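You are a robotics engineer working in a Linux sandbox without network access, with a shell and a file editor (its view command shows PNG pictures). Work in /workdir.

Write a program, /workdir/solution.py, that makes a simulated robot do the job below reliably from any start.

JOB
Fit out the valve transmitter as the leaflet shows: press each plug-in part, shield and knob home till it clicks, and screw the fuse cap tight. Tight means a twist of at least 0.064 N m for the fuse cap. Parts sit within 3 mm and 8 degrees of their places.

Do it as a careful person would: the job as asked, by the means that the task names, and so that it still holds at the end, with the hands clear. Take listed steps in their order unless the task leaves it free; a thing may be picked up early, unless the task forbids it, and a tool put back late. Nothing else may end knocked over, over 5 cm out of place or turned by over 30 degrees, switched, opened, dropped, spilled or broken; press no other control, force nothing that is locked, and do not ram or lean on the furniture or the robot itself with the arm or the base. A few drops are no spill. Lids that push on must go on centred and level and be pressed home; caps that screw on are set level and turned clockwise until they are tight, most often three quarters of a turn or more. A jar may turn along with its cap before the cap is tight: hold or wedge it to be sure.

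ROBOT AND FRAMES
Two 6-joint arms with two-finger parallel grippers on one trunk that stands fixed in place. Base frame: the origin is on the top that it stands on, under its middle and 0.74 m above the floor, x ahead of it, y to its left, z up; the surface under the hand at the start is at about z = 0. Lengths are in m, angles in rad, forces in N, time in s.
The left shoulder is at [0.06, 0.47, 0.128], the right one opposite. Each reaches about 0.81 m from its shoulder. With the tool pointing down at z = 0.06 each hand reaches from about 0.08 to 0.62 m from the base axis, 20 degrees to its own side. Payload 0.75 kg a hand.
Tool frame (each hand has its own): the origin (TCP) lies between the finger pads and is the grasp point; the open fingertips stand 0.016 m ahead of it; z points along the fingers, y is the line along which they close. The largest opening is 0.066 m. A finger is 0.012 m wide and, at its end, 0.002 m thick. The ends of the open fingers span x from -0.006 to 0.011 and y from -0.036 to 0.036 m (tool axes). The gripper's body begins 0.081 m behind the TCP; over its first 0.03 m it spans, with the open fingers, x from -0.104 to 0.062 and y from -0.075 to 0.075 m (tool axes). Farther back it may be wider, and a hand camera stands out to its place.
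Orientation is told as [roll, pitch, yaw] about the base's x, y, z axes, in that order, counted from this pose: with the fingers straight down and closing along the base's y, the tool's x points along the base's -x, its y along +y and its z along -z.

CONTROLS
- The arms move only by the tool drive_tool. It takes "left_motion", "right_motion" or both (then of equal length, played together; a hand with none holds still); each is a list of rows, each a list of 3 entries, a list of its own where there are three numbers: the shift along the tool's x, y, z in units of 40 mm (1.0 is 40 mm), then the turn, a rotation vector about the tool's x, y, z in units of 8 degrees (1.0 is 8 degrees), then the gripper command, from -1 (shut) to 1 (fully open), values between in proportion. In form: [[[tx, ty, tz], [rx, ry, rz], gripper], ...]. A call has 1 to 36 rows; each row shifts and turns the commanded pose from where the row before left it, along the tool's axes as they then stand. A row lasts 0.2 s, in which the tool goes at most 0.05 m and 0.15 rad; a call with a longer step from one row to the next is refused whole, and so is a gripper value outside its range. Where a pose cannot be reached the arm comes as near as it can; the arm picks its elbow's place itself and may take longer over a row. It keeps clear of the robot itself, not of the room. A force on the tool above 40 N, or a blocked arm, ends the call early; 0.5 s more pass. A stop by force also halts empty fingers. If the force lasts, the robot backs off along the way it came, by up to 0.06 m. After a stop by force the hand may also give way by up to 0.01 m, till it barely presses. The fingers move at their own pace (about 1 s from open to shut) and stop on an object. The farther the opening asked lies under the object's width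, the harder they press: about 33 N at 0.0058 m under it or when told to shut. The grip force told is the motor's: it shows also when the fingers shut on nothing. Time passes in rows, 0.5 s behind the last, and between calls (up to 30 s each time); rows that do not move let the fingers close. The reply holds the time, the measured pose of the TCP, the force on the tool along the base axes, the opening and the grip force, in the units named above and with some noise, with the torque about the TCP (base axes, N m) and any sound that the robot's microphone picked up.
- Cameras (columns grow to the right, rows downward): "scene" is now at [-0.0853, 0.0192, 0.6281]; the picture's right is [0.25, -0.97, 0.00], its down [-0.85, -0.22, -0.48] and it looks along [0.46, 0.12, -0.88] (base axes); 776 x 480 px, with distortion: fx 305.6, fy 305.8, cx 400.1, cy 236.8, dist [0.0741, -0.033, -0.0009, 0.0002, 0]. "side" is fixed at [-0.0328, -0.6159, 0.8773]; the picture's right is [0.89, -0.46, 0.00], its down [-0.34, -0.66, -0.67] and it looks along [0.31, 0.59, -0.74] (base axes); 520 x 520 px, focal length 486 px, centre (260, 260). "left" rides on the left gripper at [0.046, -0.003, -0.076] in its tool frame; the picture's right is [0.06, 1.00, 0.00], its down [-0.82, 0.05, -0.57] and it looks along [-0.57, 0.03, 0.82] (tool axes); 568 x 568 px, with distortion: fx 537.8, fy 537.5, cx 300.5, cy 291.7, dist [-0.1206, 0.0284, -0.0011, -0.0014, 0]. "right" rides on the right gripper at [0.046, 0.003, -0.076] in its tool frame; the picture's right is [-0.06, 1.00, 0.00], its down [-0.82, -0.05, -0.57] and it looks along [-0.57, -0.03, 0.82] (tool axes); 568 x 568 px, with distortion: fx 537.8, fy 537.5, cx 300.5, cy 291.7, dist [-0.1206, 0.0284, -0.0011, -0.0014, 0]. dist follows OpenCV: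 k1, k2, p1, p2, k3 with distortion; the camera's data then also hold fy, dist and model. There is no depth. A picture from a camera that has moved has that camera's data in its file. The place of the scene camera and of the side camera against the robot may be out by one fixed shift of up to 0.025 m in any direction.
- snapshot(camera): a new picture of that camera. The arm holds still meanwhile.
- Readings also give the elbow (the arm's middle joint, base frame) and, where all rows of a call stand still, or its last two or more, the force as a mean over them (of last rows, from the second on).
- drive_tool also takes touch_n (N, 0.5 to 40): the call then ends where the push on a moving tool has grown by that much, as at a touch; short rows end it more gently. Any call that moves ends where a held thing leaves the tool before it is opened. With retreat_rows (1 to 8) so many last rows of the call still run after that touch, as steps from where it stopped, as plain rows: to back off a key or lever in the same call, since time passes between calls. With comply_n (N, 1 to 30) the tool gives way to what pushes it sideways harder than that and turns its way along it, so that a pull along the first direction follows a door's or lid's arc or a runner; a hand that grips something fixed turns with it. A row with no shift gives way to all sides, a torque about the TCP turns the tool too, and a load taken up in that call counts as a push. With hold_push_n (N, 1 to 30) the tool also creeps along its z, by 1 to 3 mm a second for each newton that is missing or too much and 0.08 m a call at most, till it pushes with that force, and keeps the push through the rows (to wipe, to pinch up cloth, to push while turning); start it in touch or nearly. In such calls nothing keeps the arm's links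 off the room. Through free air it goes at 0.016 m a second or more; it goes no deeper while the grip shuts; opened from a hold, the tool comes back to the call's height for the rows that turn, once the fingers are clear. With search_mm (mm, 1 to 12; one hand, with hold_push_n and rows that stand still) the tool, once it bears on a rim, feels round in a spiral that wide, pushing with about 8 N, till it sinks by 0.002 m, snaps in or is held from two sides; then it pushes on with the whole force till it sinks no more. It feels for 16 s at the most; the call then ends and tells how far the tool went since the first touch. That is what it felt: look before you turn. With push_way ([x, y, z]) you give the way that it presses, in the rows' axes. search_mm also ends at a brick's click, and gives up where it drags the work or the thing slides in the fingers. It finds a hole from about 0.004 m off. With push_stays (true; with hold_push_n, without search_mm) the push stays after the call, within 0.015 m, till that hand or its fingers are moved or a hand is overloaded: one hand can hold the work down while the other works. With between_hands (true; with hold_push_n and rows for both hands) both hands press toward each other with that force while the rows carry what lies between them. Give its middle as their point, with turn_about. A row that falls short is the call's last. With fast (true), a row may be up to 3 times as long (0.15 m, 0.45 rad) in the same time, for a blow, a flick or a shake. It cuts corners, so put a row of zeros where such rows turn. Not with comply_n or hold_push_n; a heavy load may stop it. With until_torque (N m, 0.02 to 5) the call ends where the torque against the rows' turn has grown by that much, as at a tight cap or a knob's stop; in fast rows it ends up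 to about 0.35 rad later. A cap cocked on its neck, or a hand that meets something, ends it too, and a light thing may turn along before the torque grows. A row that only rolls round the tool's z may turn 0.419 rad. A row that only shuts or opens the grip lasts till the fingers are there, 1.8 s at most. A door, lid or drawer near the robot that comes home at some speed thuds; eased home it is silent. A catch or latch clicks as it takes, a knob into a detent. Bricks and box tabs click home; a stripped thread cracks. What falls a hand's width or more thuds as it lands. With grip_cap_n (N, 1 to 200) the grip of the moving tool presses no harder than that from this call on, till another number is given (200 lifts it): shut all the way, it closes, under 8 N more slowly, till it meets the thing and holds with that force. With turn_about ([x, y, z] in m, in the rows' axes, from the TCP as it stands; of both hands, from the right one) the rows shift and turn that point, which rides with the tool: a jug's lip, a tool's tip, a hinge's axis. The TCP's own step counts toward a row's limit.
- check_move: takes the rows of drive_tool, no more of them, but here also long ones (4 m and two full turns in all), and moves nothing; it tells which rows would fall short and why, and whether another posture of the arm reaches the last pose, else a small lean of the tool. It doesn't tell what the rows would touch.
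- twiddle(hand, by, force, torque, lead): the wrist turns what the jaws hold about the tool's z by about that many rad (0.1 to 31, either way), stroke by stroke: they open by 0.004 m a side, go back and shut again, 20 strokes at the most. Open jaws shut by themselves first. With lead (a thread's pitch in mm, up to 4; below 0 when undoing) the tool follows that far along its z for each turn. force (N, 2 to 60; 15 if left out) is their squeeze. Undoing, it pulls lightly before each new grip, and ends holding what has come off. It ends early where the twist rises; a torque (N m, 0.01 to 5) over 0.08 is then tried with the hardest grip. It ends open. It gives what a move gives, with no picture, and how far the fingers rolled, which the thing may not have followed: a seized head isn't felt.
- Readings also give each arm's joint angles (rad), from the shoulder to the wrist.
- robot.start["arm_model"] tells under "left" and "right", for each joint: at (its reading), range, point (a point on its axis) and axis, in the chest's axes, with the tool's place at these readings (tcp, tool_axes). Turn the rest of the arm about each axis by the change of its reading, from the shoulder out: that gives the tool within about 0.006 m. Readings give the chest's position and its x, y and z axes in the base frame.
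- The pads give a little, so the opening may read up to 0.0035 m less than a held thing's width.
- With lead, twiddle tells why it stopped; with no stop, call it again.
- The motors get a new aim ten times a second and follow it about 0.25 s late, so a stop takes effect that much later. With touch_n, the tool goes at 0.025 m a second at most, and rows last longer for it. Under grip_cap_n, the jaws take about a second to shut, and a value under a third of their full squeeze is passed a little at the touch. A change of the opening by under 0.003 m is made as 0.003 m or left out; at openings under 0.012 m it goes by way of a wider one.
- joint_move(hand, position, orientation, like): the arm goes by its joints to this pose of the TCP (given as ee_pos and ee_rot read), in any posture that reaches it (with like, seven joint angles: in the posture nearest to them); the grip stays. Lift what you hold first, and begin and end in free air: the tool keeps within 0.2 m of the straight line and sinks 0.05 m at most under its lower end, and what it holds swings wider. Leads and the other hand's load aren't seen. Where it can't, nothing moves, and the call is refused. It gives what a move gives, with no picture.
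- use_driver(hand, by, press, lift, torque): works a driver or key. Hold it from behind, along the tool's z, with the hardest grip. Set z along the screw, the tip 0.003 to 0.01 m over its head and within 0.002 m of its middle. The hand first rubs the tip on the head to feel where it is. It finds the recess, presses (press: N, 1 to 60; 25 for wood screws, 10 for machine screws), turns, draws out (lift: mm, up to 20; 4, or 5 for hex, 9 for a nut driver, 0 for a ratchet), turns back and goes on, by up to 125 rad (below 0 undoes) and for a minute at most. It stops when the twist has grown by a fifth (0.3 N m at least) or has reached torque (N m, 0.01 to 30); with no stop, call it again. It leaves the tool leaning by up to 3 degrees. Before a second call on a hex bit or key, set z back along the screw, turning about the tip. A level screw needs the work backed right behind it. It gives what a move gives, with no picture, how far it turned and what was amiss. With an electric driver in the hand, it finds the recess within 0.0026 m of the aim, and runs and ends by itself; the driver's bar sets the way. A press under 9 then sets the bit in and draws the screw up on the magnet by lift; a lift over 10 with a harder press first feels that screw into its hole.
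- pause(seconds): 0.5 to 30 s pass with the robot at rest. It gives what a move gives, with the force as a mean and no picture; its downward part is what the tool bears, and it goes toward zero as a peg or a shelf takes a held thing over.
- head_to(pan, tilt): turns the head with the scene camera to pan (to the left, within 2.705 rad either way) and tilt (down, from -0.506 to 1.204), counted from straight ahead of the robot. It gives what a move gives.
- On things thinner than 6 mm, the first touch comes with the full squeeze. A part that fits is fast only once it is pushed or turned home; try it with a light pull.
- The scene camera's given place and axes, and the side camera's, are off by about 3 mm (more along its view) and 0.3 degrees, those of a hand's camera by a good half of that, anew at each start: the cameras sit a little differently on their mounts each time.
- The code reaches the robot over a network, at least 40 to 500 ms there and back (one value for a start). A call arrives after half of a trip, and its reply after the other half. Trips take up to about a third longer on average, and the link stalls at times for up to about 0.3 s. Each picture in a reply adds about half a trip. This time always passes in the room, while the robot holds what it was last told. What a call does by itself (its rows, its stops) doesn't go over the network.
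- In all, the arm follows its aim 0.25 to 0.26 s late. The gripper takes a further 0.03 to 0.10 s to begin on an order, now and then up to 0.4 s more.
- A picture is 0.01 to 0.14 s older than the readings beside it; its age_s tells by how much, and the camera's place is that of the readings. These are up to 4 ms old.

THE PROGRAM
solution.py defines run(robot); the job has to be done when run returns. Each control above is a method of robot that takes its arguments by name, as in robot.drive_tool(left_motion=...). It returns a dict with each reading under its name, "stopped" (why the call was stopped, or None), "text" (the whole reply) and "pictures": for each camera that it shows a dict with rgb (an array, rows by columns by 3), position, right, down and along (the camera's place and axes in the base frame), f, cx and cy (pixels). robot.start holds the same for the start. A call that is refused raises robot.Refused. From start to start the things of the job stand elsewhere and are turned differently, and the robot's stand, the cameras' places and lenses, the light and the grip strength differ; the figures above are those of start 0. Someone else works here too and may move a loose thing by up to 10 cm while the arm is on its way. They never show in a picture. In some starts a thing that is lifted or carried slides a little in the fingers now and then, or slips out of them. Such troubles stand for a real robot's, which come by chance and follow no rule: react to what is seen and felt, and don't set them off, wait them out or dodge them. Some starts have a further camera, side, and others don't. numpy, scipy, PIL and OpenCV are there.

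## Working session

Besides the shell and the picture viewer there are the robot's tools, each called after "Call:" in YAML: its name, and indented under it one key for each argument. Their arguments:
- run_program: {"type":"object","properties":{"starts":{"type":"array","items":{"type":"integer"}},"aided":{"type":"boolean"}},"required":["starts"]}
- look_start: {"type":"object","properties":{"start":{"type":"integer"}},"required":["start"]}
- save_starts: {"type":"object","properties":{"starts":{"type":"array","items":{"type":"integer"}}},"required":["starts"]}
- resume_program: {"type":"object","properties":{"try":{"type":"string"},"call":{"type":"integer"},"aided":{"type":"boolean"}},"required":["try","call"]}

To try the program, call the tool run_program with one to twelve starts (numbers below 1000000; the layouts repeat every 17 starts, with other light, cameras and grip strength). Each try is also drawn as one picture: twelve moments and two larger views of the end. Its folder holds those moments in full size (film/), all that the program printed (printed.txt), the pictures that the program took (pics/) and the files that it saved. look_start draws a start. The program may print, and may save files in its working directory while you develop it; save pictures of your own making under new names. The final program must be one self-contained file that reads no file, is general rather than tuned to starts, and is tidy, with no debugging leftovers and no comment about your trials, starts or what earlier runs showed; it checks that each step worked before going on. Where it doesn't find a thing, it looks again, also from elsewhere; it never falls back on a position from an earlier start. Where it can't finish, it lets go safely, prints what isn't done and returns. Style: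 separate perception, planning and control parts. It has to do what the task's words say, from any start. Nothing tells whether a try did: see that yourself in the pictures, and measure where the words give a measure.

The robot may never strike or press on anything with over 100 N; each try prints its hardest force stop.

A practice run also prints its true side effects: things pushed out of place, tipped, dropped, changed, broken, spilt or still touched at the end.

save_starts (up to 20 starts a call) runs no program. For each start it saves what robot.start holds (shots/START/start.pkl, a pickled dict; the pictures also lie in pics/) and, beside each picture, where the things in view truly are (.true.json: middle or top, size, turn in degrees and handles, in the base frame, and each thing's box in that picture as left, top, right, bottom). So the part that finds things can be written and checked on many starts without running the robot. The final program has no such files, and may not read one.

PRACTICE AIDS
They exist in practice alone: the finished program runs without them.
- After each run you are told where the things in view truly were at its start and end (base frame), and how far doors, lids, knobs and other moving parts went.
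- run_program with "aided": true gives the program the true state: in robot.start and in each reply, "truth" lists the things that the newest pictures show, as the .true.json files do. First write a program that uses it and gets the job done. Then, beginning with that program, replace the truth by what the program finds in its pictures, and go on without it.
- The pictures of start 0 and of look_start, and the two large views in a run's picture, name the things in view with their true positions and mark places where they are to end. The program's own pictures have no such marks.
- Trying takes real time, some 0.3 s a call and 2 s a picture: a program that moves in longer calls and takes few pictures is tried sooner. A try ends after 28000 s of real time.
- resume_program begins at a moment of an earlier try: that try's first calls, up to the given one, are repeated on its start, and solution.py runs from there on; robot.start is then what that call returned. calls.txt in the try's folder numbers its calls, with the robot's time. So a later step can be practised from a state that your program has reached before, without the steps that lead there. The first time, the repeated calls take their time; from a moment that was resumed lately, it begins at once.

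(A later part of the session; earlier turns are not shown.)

```bash
cd /workdir && ls src && wc -l src/*.py && ls dev/resume.txt; ls runs | tail -20
```

```text
a_geometry.py
b_robot.py
c_outline.py
d_chassis.py
e_parts.py
f_vision.py
h_calibration.py
i_detect.py
j_hold.py
k_bench.py
m_paths.py
n_views.py
o_grasps.py
p_routes.py
r_arm.py
t_crew.py
u_handle.py
v_cap.py
w_job.py
   122 src/a_geometry.py
   135 src/b_robot.py
   104 src/c_outline.py
   103 src/d_chassis.py
   239 src/e_parts.py
   197 src/f_vision.py
   129 src/h_calibration.py
   379 src/i_detect.py
   119 src/j_hold.py
    93 src/k_bench.py
   164 src/m_paths.py
   100 src/n_views.py
   197 src/o_grasps.py
   301 src/p_routes.py
   193 src/r_arm.py
   225 src/t_crew.py
   382 src/u_handle.py
    76 src/v_cap.py
   119 src/w_job.py
  3377 total
047_start141
047_start143
048_start141
049_start141
049_start56
050_start141
050_start22
050_start31
050_start39
050_start48
050_start56
051_start141
051_start22
051_start39
051_start5
051_start56
052_start141
052_start22
052_start39
052_start5ls: cannot access 'dev/resume.txt': No such file or directory
```

```bash
cd /workdir && cat dev/build.py && awk 'length>125 {print FILENAME": "FNR": "length}' src/*.py | wc -l
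```

```text
import glob,sys,ast
TRACE='''

import time as _time
_OUT=[]
def trace(*a):
    if not _OUT:_OUT.append(open("out.txt","a"))
    with np.printoptions(precision=1,suppress=True,linewidth=250):print(*[round(float(x),3) if isinstance(x,(float,np.floating)) else x for x in a],file=_OUT[0],flush=True)
'''
def source():
    return ''.join(open(f).read() for f in sorted(glob.glob('/workdir/src/[a-z]_*.py')))
def strip(s):
    lines=s.split('\n');drop=set()
    for n in ast.walk(ast.parse(s)):
        if isinstance(n,ast.Expr) and isinstance(n.value,ast.Call) and getattr(n.value.func,'id','')=='trace':drop|=set(range(n.lineno-1,n.end_lineno))
    return '\n'.join(l for i,l in enumerate(lines) if i not in drop)
if __name__=='__main__':
    s=source()
    open('/workdir/dev/lib.py','w').write(s+'\n\nVERBOSE=[]\ndef trace(*a):\n    if VERBOSE:\n        with np.printoptions(precision=1,suppress=True,linewidth=250):print(*[round(float(x),3) if isinstance(x,(float,np.floating)) else x for x in a])\n')
    if len(sys.argv)>1:
        open('/workdir/solution.py','w').write(strip(s) if sys.argv[1]=='final' else s+TRACE+'\n\n'+open(sys.argv[1]).read())
10
```

```bash
cd /workdir && cat src/a_geometry.py src/b_robot.py src/c_outline.py src/d_chassis.py
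```

```text
"""Fits out the valve transmitter with both arms.

Parts of the program: geometry, descriptions of the robot and of the things,
perception, planning, control, and the job that ties them together.
Lengths are in metres and angles in radians, except in tables marked as mm.
"""
import functools
import itertools
import re
from collections import Counter
from contextlib import suppress
from dataclasses import dataclass, field, replace

import cv2
import numpy as np
from scipy.optimize import least_squares
from scipy.spatial.transform import Rotation

MM = 0.001
DEG = np.pi / 180
X, Y, Z = range(3)
UP = np.array([0.0, 0.0, 1.0])


# ======================================================================
# Geometry: poses are 4 x 4 matrices, and may be stacked
# ======================================================================

def shift(x=0.0, y=0.0, z=0.0):
    x, y, z = np.broadcast_arrays(x, y, z)
    pose = np.tile(np.eye(4), x.shape + (1, 1))
    pose[..., 0, 3], pose[..., 1, 3], pose[..., 2, 3] = x, y, z
    return pose


def spin(axis, angle):
    angle = np.asarray(angle, float)
    i, j = (axis + 1) % 3, (axis + 2) % 3
    pose = np.tile(np.eye(4), angle.shape + (1, 1))
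    pose[..., i, i] = pose[..., j, j] = np.cos(angle)
    pose[..., j, i] = np.sin(angle)
    pose[..., i, j] = -np.sin(angle)
    return pose


def make_pose(axes, place):
    pose = np.eye(4)
    pose[:3, :3], pose[:3, 3] = axes, place
    return pose


def inverse(pose):
    result = np.zeros_like(pose)
    result[..., :3, :3] = np.swapaxes(pose[..., :3, :3], -1, -2)
    result[..., :3, 3:] = -result[..., :3, :3] @ pose[..., :3, 3:]
    result[..., 3, 3] = 1
    return result


def move_points(pose, points):
    """Points (n, 3) carried by a pose, or by each pose of a stack."""
    return points @ np.swapaxes(pose[..., :3, :3], -1, -2) + pose[..., None, :3, 3]


def from_vector(vector):
    """The pose for a shift and a rotation vector, six numbers in all."""
    return make_pose(cv2.Rodrigues(np.array(vector[3:], float))[0], vector[:3])


def to_vector(pose):
    return np.r_[pose[:3, 3], Rotation.from_matrix(pose[:3, :3]).as_rotvec()]


def is_near(pose, other, distance, angle):
    change = to_vector(inverse(pose) @ other)
    return np.linalg.norm(change[:3]) < distance and np.linalg.norm(change[3:]) < angle


def unit(vector):
    return vector / (np.linalg.norm(vector, axis=-1, keepdims=True) + 1e-12)


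def angle_between(a, b):
    return np.arctan2(np.linalg.norm(np.cross(a, b)), np.dot(a, b))


def aligned(pose, axis, direction, about=None):
    """The pose turned the shortest way until one of its axes lies along a direction."""
    about = pose[:3, 3] if about is None else about
    turn = unit(np.cross(pose[:3, axis], direction)) * angle_between(pose[:3, axis], direction)
    return shift(*about) @ from_vector(np.r_[0, 0, 0, turn]) @ shift(*-about) @ pose


def blend(start, end, share):
    """The pose a share of the straight way from start to end."""
    return start @ from_vector(share * to_vector(inverse(start) @ end))


class Solid:
    """A box, or a cylinder round its own z axis, that the arms keep clear of."""

    def __init__(self, pose, half, is_round=False, padding=0.0):
        self.pose, self.half, self.is_round, self.padding = pose, np.array(half, float), is_round, padding
        self.extent = np.abs(pose[:3, :3]) @ self.half + padding

    @classmethod
    def box(cls, frame, xs, ys, zs):
        bounds = np.array([xs, ys, zs])
        return cls(frame @ shift(*bounds.mean(1)), np.abs(bounds[:, 1] - bounds[:, 0]) / 2)

    @classmethod
    def post(cls, frame, radius, bottom, top):
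        return cls(frame @ shift(z=(bottom + top) / 2), (radius, radius, (top - bottom) / 2), True)

    def distance(self, points):
        """Signed distance of points from the surface."""
        local = np.abs((points - self.pose[:3, 3]) @ self.pose[:3, :3])
        if self.is_round:
            beyond = np.stack([np.hypot(local[..., 0], local[..., 1]), local[..., 2]], -1) - self.half[1:]
        else:
            beyond = local - self.half
        return np.linalg.norm(np.maximum(beyond, 0), axis=-1) + np.minimum(beyond.max(-1), 0) - self.padding


# ======================================================================
# The robot: kinematics and outline
# ======================================================================

SIDES = ("left", "right")
OTHER_SIDE = {"left": "right", "right": "left"}
SHOULDER = {"left": np.array([0.06, 0.47, 0.128]), "right": np.array([0.06, -0.47, 0.128])}
JOINT_SIGN = {"left": np.array([-1.0, 1, 1, -1, 1, -1]), "right": np.ones(6)}
ELBOW = (0.05955, 0.0, 0.3)
FOREARM = 0.3
HAND = 0.1997
FULL_OPENING = 0.066
FINGERS_DOWN = np.diag([-1.0, 1.0, -1.0, 1.0])
# The wrist is only ever bent one way, so that no path crosses its straight posture.
JOINT_RANGE = {
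    "left": np.array([(-1.335, -1.3, 0.3, -3.0, 0.25, -3.0), (1.1, 1.18, 2.95, 3.0, 2.17, 3.0)]),
    "right": np.array([(-1.1, -1.3, 0.3, -3.0, 0.25, -3.0), (1.335, 1.18, 2.95, 3.0, 2.17, 3.0)])}


class Kinematics:
    """An arm's links; `seating` is how its base is shifted and tilted from where it should be."""

    def __init__(self, side, seating=np.eye(4)):
        self.side = side
        self.base = shift(*SHOULDER[side]) @ seating

    def links(self, q):
        """Poses of the upper arm, the forearm and the tool at joint angles q (..., 6)."""
        upper = self.base @ spin(Z, q[..., 0]) @ spin(Y, q[..., 1])
        fore = upper @ shift(*ELBOW) @ spin(Y, q[..., 2] - np.pi / 2)
        wrist = fore @ shift(x=FOREARM) @ spin(X, q[..., 3]) @ spin(Y, q[..., 4]) @ spin(X, q[..., 5])
        return upper, fore, wrist @ shift(x=HAND) @ spin(Y, np.pi / 2)

    def tool(self, q):
        return self.links(q)[2]

    def joints(self, tool):
        """Joint angles for tool poses; nan where the wrist is out of reach."""
        tool = inverse(self.base) @ tool
        wrist = tool[..., :3, 3] - HAND * tool[..., :3, Z]
        out = np.hypot(wrist[..., X], wrist[..., Y])
        span = np.hypot(out, wrist[..., Z])
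        upper, slant = np.hypot(ELBOW[X], ELBOW[Z]), np.arctan2(ELBOW[X], ELBOW[Z])
        with np.errstate(invalid="ignore", divide="ignore"):
            at_shoulder = np.arccos((upper ** 2 + span ** 2 - FOREARM ** 2) / (2 * upper * span))
            at_elbow = np.arccos((upper ** 2 + FOREARM ** 2 - span ** 2) / (2 * upper * FOREARM))
            waist = np.arctan2(wrist[..., Y], wrist[..., X])
            shoulder = np.pi / 2 - np.arctan2(wrist[..., Z], out) - at_shoulder - slant
            elbow = np.pi - at_elbow + slant
            rest = inverse(spin(Z, waist) @ spin(Y, shoulder + elbow - np.pi / 2)) @ tool @ spin(Y, -np.pi / 2)
            return np.stack([waist, shoulder, elbow, np.arctan2(rest[..., 1, 0], -rest[..., 2, 0]),
                             np.arccos(np.clip(rest[..., 0, 0], -1, 1)),
                             np.arctan2(rest[..., 0, 1], rest[..., 0, 2])], -1)

    def axes(self, q):
        """Direction of each joint's axis, and a point on it."""
        upper, fore, tool = self.links(q)
        wrist = (fore @ shift(x=FOREARM))[:3, 3]
        pitch = (fore @ spin(X, q[3]))[:3, Y]
        axes = np.array([self.base[:3, Z], upper[:3, Y], fore[:3, Y], fore[:3, X], pitch, tool[:3, Z]])
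        return axes, np.array([upper[:3, 3], upper[:3, 3], fore[:3, 3], wrist, wrist, wrist])

    def jacobian(self, q, point):
        """Shift of a point on the tool, and the tool's turn, per radian of each joint."""
        axes, origins = self.axes(q)
        return np.c_[np.cross(axes, point - origins), axes].T

    def gravity_torque(self, q):
        upper, fore, tool = self.links(q)
        axes, origins = self.axes(q)
        links = ((0.79, upper @ (0.02, 0, 0.2, 1), 2), (0.85, fore @ (0.2, 0, 0, 1), 3),
                 (0.75, tool @ (-0.008, 0, -0.105, 1), 6))
        torque = np.zeros(6)
        for mass, centre, carriers in links:
            moments = np.cross(centre[:3] - origins, -9.81 * mass * UP)
            torque[:carriers] += (moments * axes).sum(1)[:carriers]
        return torque


NOMINAL = {side: Kinematics(side) for side in SIDES}


def ball_row(start, end, count, radius):
    return np.c_[np.linspace(start, end, count), np.full(count, radius)]


# A finger's cross-sections in the tool frame (mm): z, least x, most x, thickness.
FINGER = np.array([(16, -6, 11, 2), (12, -6, 11.5, 3.8), (8, -6, 12, 5.5), (4, -6.5, 12.5, 7.3), (0, -7, 13, 9),
                   (-5, -9.5, 14, 11), (-11, -12, 15, 14), (-20, -17, 17, 18), (-30, -22, 22, 22),
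                   (-41, -28, 27, 26), (-55, -30, 30, 27), (-70, -30, 30, 27)]) * MM
# Balls (x, y, z, radius) that cover the links, with the clearance they are to keep.
UPPER_ARM_BALLS = ball_row((0, 0, 0.11), (0, 0, 0.29), 5, 0.052)
FOREARM_BALLS = np.r_[ball_row((0, 0, 0), (0.06, 0, 0), 2, 0.06), ball_row((0.11, 0, 0), (0.3, 0, 0), 6, 0.047)]
GRIPPER_BALLS = np.concatenate([
    ball_row((-0.014, -0.066, -0.087), (-0.014, 0.066, -0.087), 8, 0.019),
    ball_row((0.012, -0.066, -0.087), (0.012, 0.066, -0.087), 8, 0.019),
    ball_row((0.054, 0, -0.085), (0.03, 0, -0.1), 2, 0.02),
    ball_row((-0.093, -0.012, -0.106), (-0.093, 0.012, -0.106), 2, 0.022),
    ball_row((-0.082, 0, -0.124), (-0.05, 0, -0.122), 2, 0.034),
    ball_row((-0.01, 0, -0.12), (0, 0, -0.17), 3, 0.04)])


def finger_balls(opening):
    rows = []
    for z, least, most, thickness in FINGER:
        radius = thickness / 2
        for sign in (-1, 1):
            y = sign * (opening / 2 + radius)
            ends = (least + radius, y, min(z, 0.015)), (most - radius, y, min(z, 0.015))
            rows.append(ball_row(*ends, 3, radius))
    return np.concatenate(rows)


def base_solids(side):
    """An arm's eight-sided foot plate and its turntable."""
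    foot = shift(*SHOULDER[side][:2])
    plate = [Solid.box(foot @ spin(Z, k * np.pi / 4), (-0.1035, 0.1035), (-0.043, 0.043), (0, 0.013)) for k in range(4)]
    return plate + [Solid.post(foot, 0.093, 0, 0.18)]


def guard_solids(side):
    """The room round an arm's foot that the robot itself keeps the fingers out of, however wide they stand."""
    foot, outward = shift(*SHOULDER[side][:2]), np.sign(SHOULDER[side][Y])
    balls = [Solid(foot @ shift(x, outward * y, z), (0, 0, 0), padding=radius) for x, y, z, radius in FOOT_GUARD]
    return balls + [Solid.post(foot, 0.086, 0.09, 0.17)]


FOOT_GUARD = np.array([(35, -24, 58, 78), (-21, -27, 61, 88), (43, 25, 58, 74)]) * MM
GUARDED_BALLS = np.array([(x, sign * y, z, radius) for sign in (-1, 1) for x, y, z, radius in (
    (10, 35, 14, 0), (-2, 35, 12, 1), (21, 54, -46, 5), (-24, 57, -43, 0), (13, 45, -20, 4), (-16, 50, -19, 0),
    (0, 57, -92, 23), (46, 7, -87, 11), (-10, 21, -77, 23))]) * MM
POLE_SOLIDS = [Solid.post(shift(), 0.06, 0, 0.05), Solid.post(shift(), 0.04, 0, 0.8)]
STAND_SOLIDS = POLE_SOLIDS + base_solids("left") + base_solids("right")


# ======================================================================
# Outlines: the edges that a thing shows to a camera (built in mm)
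# ======================================================================

def shares(count):
    return (np.arange(count) + 1) / (count + 1)


class Outline:
    """Sample points on sharp edges, round flanks and bevels, and the bodies that hide them."""

    def __init__(self, least_steepness=0.0):
        self.least_steepness = least_steepness      # the sine of the least angle to the x-y plane at which it shows
        self.edges = np.zeros((0, 6))
        self.flanks = np.zeros((0, 5))
        self.bevels = np.zeros((0, 13))
        self.tubes = np.zeros((0, 6))
        self.boxes = np.zeros((0, 2, 3))

    def circle(self, x, y, z, radius, count=24):
        angle = (np.arange(count) + 0.5) * 2 * np.pi / count
        c, s, zero = np.cos(angle), np.sin(angle), np.zeros(count)
        self.edges = np.r_[self.edges, np.c_[np.c_[x + radius * c, y + radius * s, z + zero] * MM, -s, c, zero]]

    def line(self, start, end, count):
        run = np.subtract(end, start)
        points = (start + shares(count)[:, None] * run) * MM
        self.edges = np.r_[self.edges, np.c_[points, np.tile(unit(run), (count, 1))]]

    def rectangle(self, x, y, z, half_x, half_y, spacing=4):
        for sign in (-1, 1):
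            self.line((x - half_x, y + sign * half_y, z), (x + half_x, y + sign * half_y, z), int(2 * half_x / spacing))
            self.line((x + sign * half_x, y - half_y, z), (x + sign * half_x, y + half_y, z), int(2 * half_y / spacing))

    def flank(self, x, y, lower, upper, count):
        """The side of a cone between two (radius, height) pairs."""
        (r0, z0), (r1, z1) = lower, upper
        rows = [np.r_[np.array([x, y, z0 + t * (z1 - z0), r0 + t * (r1 - r0)]) * MM, (r1 - r0) / (z1 - z0)]
                for t in shares(count)]
        self.flanks = np.r_[self.flanks, rows]

    def tube(self, x, y, bottom, top, inner, outer):
        self.tubes = np.r_[self.tubes, [np.array([x, y, bottom, top, inner, outer]) * MM]]

    def box(self, low, high):
        self.boxes = np.r_[self.boxes, [np.array([low, high]) * MM]]

    def block(self, low, high, radius, spacing):
        """A box with rounded edges."""
        low, high, axes, rows = np.array(low, float), np.array(high, float), np.eye(3), []
        self.box(low + 0.3 * radius, high - 0.3 * radius)
        for k, a, b in itertools.product(range(3), (-1, 1), (-1, 1)):
            first, second = a * axes[(k + 1) % 3], b * axes[(k + 2) % 3]
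            for t in shares(int((high[k] - low[k]) / spacing)):
                point = (low + high) / 2 + (first + second) * ((high - low) / 2 - radius)
                point[k] = low[k] + t * (high[k] - low[k])
                rows.append(np.r_[point * MM, axes[k], first, second, radius * MM])
        self.bevels = np.r_[self.bevels, rows]

    def seen_from(self, eye):
        """Points and directions of the edges that are in sight from a place in the thing's frame."""
        points, directions = [self.edges[:, :3]], [self.edges[:, 3:]]
        x, y, z, radius, slope = self.flanks.T
        aside = np.hypot(eye[X] - x, eye[Y] - y) + 1e-9
        grazing = (radius + slope * (eye[Z] - z)) / aside
        shows = (np.abs(grazing) < 1) & (aside > 0.35 * np.abs(eye[Z] - z))     # seen end on, a flank shrinks to nothing
        for sign in (-1, 1):
            angle = np.arctan2(eye[Y] - y, eye[X] - x) + sign * np.arccos(np.clip(grazing, -1, 1))
            c, s = np.cos(angle), np.sin(angle)
            points.append(np.c_[x + radius * c, y + radius * s, z][shows])
            directions.append(np.c_[slope * c, slope * s, np.ones(len(c))][shows])
        centre, along, first, second, radius = np.split(self.bevels, [3, 6, 9, 12], axis=1)
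        normal = unit(np.cross(along, eye - centre))
        normal *= np.sign((normal * (first + second)).sum(1))[:, None]
        shows = ((normal * first).sum(1) > 0) & ((normal * second).sum(1) > 0)
        points = np.concatenate(points + [(centre + radius * normal)[shows]])
        directions = np.concatenate(directions + [along[shows]])
        shows = ~self.hides(points, eye)
        if self.least_steepness:
            shows &= np.abs(unit(eye - points)[:, Z]) > self.least_steepness
        return points[shows], directions[shows]

    def hides(self, points, eye, slack=0.15 * MM):
        """Which points lie behind this thing; a negative slack counts near misses too."""
        ray = eye - points
        ray[np.abs(ray) < 1e-9] = 1e-9
        hidden = np.zeros(len(points), bool)
        if len(self.tubes):
            x, y, bottom, top, inner, outer = self.tubes.T
            px, py, pz = points[:, :1] - x, points[:, 1:2] - y, points[:, 2:]
            dx, dy, dz = ray[:, :1], ray[:, 1:2], ray[:, 2:]
            a, b = (bottom + slack - pz) / dz, (top - slack - pz) / dz
            enter, leave = np.maximum(np.minimum(a, b), 0), np.minimum(np.maximum(a, b), 1)
            nearest = np.clip(-(px * dx + py * dy) / (dx * dx + dy * dy), enter, leave)
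            least, at_entry, at_exit = (np.hypot(px + t * dx, py + t * dy) for t in (nearest, enter, leave))
            in_wall = (least < outer - slack) & (np.maximum(at_entry, at_exit) > inner + slack)
            hidden |= ((leave > enter) & in_wall).any(1)
        if len(self.boxes):
            a = (self.boxes[:, 0] + slack - points[:, None]) / ray[:, None]
            b = (self.boxes[:, 1] - slack - points[:, None]) / ray[:, None]
            hidden |= (np.maximum(np.minimum(a, b).max(2), 0) < np.minimum(np.maximum(a, b).min(2), 1)).any(1)
        return hidden


# ======================================================================
# The transmitter, in mm: x to the back, y to the left, z up from its top
# ======================================================================

DECK_HEIGHT = 0.051
CHAMFER = 1.45
BODY = (-94.8, -149.9, -44.3), (94.8, 149.9, 0)
FOOTPRINT = (-94.8, -149.9, -50), BODY[1]
TRANSFORMER = (29.7, 63, -2), (74.8, 136.6, 60)
TRANSFORMER_BELLS = (18.3, 72.8, 10), (86.3, 126.8, 50)
# x, y, outer radius, inner radius, height
COIL_SOCKET = (56, -114, 18.85, 15.35, 17)
OUTPUT_SOCKETS = [(56, y, 20.55, 16.7, 19) for y in (-48, 18)]
SMALL_SOCKETS = [(-6, y, 13.5, 10.85, 16) for y in (18, -40, -98)]
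FUSE_HOLDER = (-12, 124, 8.9, 5.5, 21.9)
SHAFTS = [(-64, y, 3, 0, 15) for y in (-50, -112)]
ROUND_SOCKETS = [COIL_SOCKET, *OUTPUT_SOCKETS, *SMALL_SOCKETS, FUSE_HOLDER]
# x, y, inner half sizes along x and y, wall, height
RELAY_SOCKET = (-12, 72, 14.35, 14.35, 3.05, 12.8)
CRYSTAL_SOCKETS = {colour: (-62, y, 4.85, 9.85, 3.1, 10) for colour, y in (("red", 118), ("yellow", 68), ("blue", 18))}
SQUARE_SOCKETS = [RELAY_SOCKET, *CRYSTAL_SOCKETS.values()]


def chassis_outline():
    outline = Outline()
    outline.block(*BODY, 3, 8)
    outline.block(*TRANSFORMER, 4.7, 5.5)
    outline.box(*TRANSFORMER_BELLS)
    for x, y, outer, inner, height in ROUND_SOCKETS:
        for z, radius in ((height, outer), (height - CHAMFER, inner), (0, outer), (0, inner)):
            outline.circle(x, y, z, radius, int(1.7 * outer))
        outline.flank(x, y, (outer, 0), (outer, height), 3)
        outline.tube(x, y, 0, height - CHAMFER, inner, outer)
        outline.tube(x, y, 0, height, inner + CHAMFER, outer)
    for x, y, half_x, half_y, wall, height in SQUARE_SOCKETS:
        for z, grown in ((height, wall), (height - CHAMFER, 0), (0, wall), (0, 0)):
            outline.rectangle(x, y, z, half_x + grown, half_y + grown)
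        left, right, back, front = y + half_y + wall, y - half_y - wall, x + half_x + wall, x - half_x - wall
        for thickness, top in ((wall, height - CHAMFER), (wall - CHAMFER, height)):
            outline.box((front, right, 0), (front + thickness, left, top))
            outline.box((back - thickness, right, 0), (back, left, top))
            outline.box((front, right, 0), (back, right + thickness, top))
            outline.box((front, left - thickness, 0), (back, left, top))
    for x, y, radius, _, height in SHAFTS:
        outline.circle(x, y, height, radius, 8)
        outline.flank(x, y, (radius, 3), (radius, height), 3)
        outline.tube(x, y, 0, height, 0, radius)
    return outline


CHASSIS_OUTLINE = chassis_outline()

# What stands round the transmitter, in the same frame: corners of boxes.
RACKS = [((-72, 180, -50), (72, 330, -28.5)), ((-87, -360, -50), (17, -180, -33))]
# The racks' holes for each kind of part: x, y, height of the rim.
RACK_FLOOR = -44.5
RACK_HOLES = {"coil": [(-36, 293, -28.5)], "output valve": [(36, 219, -28.5), (36, 293, -28.5)],
              "relay": [(-36, 219, -28.5)], "small valve": [(-5, y, -33) for y in (-215, -270, -325)],
              "fuse": [(-65, -342, -33)]}
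RACK_HOLES |= {colour + " crystal": [(-65, y, -33) for y in (-204, -252, -300)] for colour in CRYSTAL_SOCKETS}
WALLS = [((-700, 610, -50), (700, 900, 900)), ((395, -900, -50), (700, 900, 900))]
TABLE = (-390, -600), (380, 600)
# The leaflet's frame lies at the middle of its lower edge, x up the sheet.
LEAFLET_SIZE = 300, 420
LEAFLET_LEAN = 60 * DEG


def box_solid(frame, corners):
    return Solid.box(frame, *np.transpose(corners) * MM)


def chassis_solids(chassis):
    boxes = [FOOTPRINT, TRANSFORMER, TRANSFORMER_BELLS, *RACKS, *WALLS]
    boxes += [((x - half_x - wall, y - half_y - wall, 0), (x + half_x + wall, y + half_y + wall, height))
              for x, y, half_x, half_y, wall, height in SQUARE_SOCKETS]
    posts = [Solid.post(chassis @ shift(x * MM, y * MM), outer * MM, 0, height * MM)
             for x, y, outer, _, height in ROUND_SOCKETS + SHAFTS]
    return [box_solid(chassis, corners) for corners in boxes] + posts


def leaflet_solid(leaflet, margin=4):
    length, width = LEAFLET_SIZE
    return box_solid(leaflet, ((-10, -width / 2 - margin, -170), (length + margin, width / 2 + margin, margin)))


def screen_outline(boxes):
    outline = Outline()
    for corners in boxes:
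        outline.box(*corners)
    return outline


def leaflet_outline():
    length, width = LEAFLET_SIZE
    outline = screen_outline([((1, 1 - width / 2, -170), (length - 1, width / 2 - 1, -1))])
    outline.rectangle(length / 2, 0, 0, length / 2, width / 2, 6)
    return outline


LEAFLET_OUTLINE = leaflet_outline()
BULK_OUTLINE = screen_outline([FOOTPRINT, TRANSFORMER, TRANSFORMER_BELLS, *RACKS])
```

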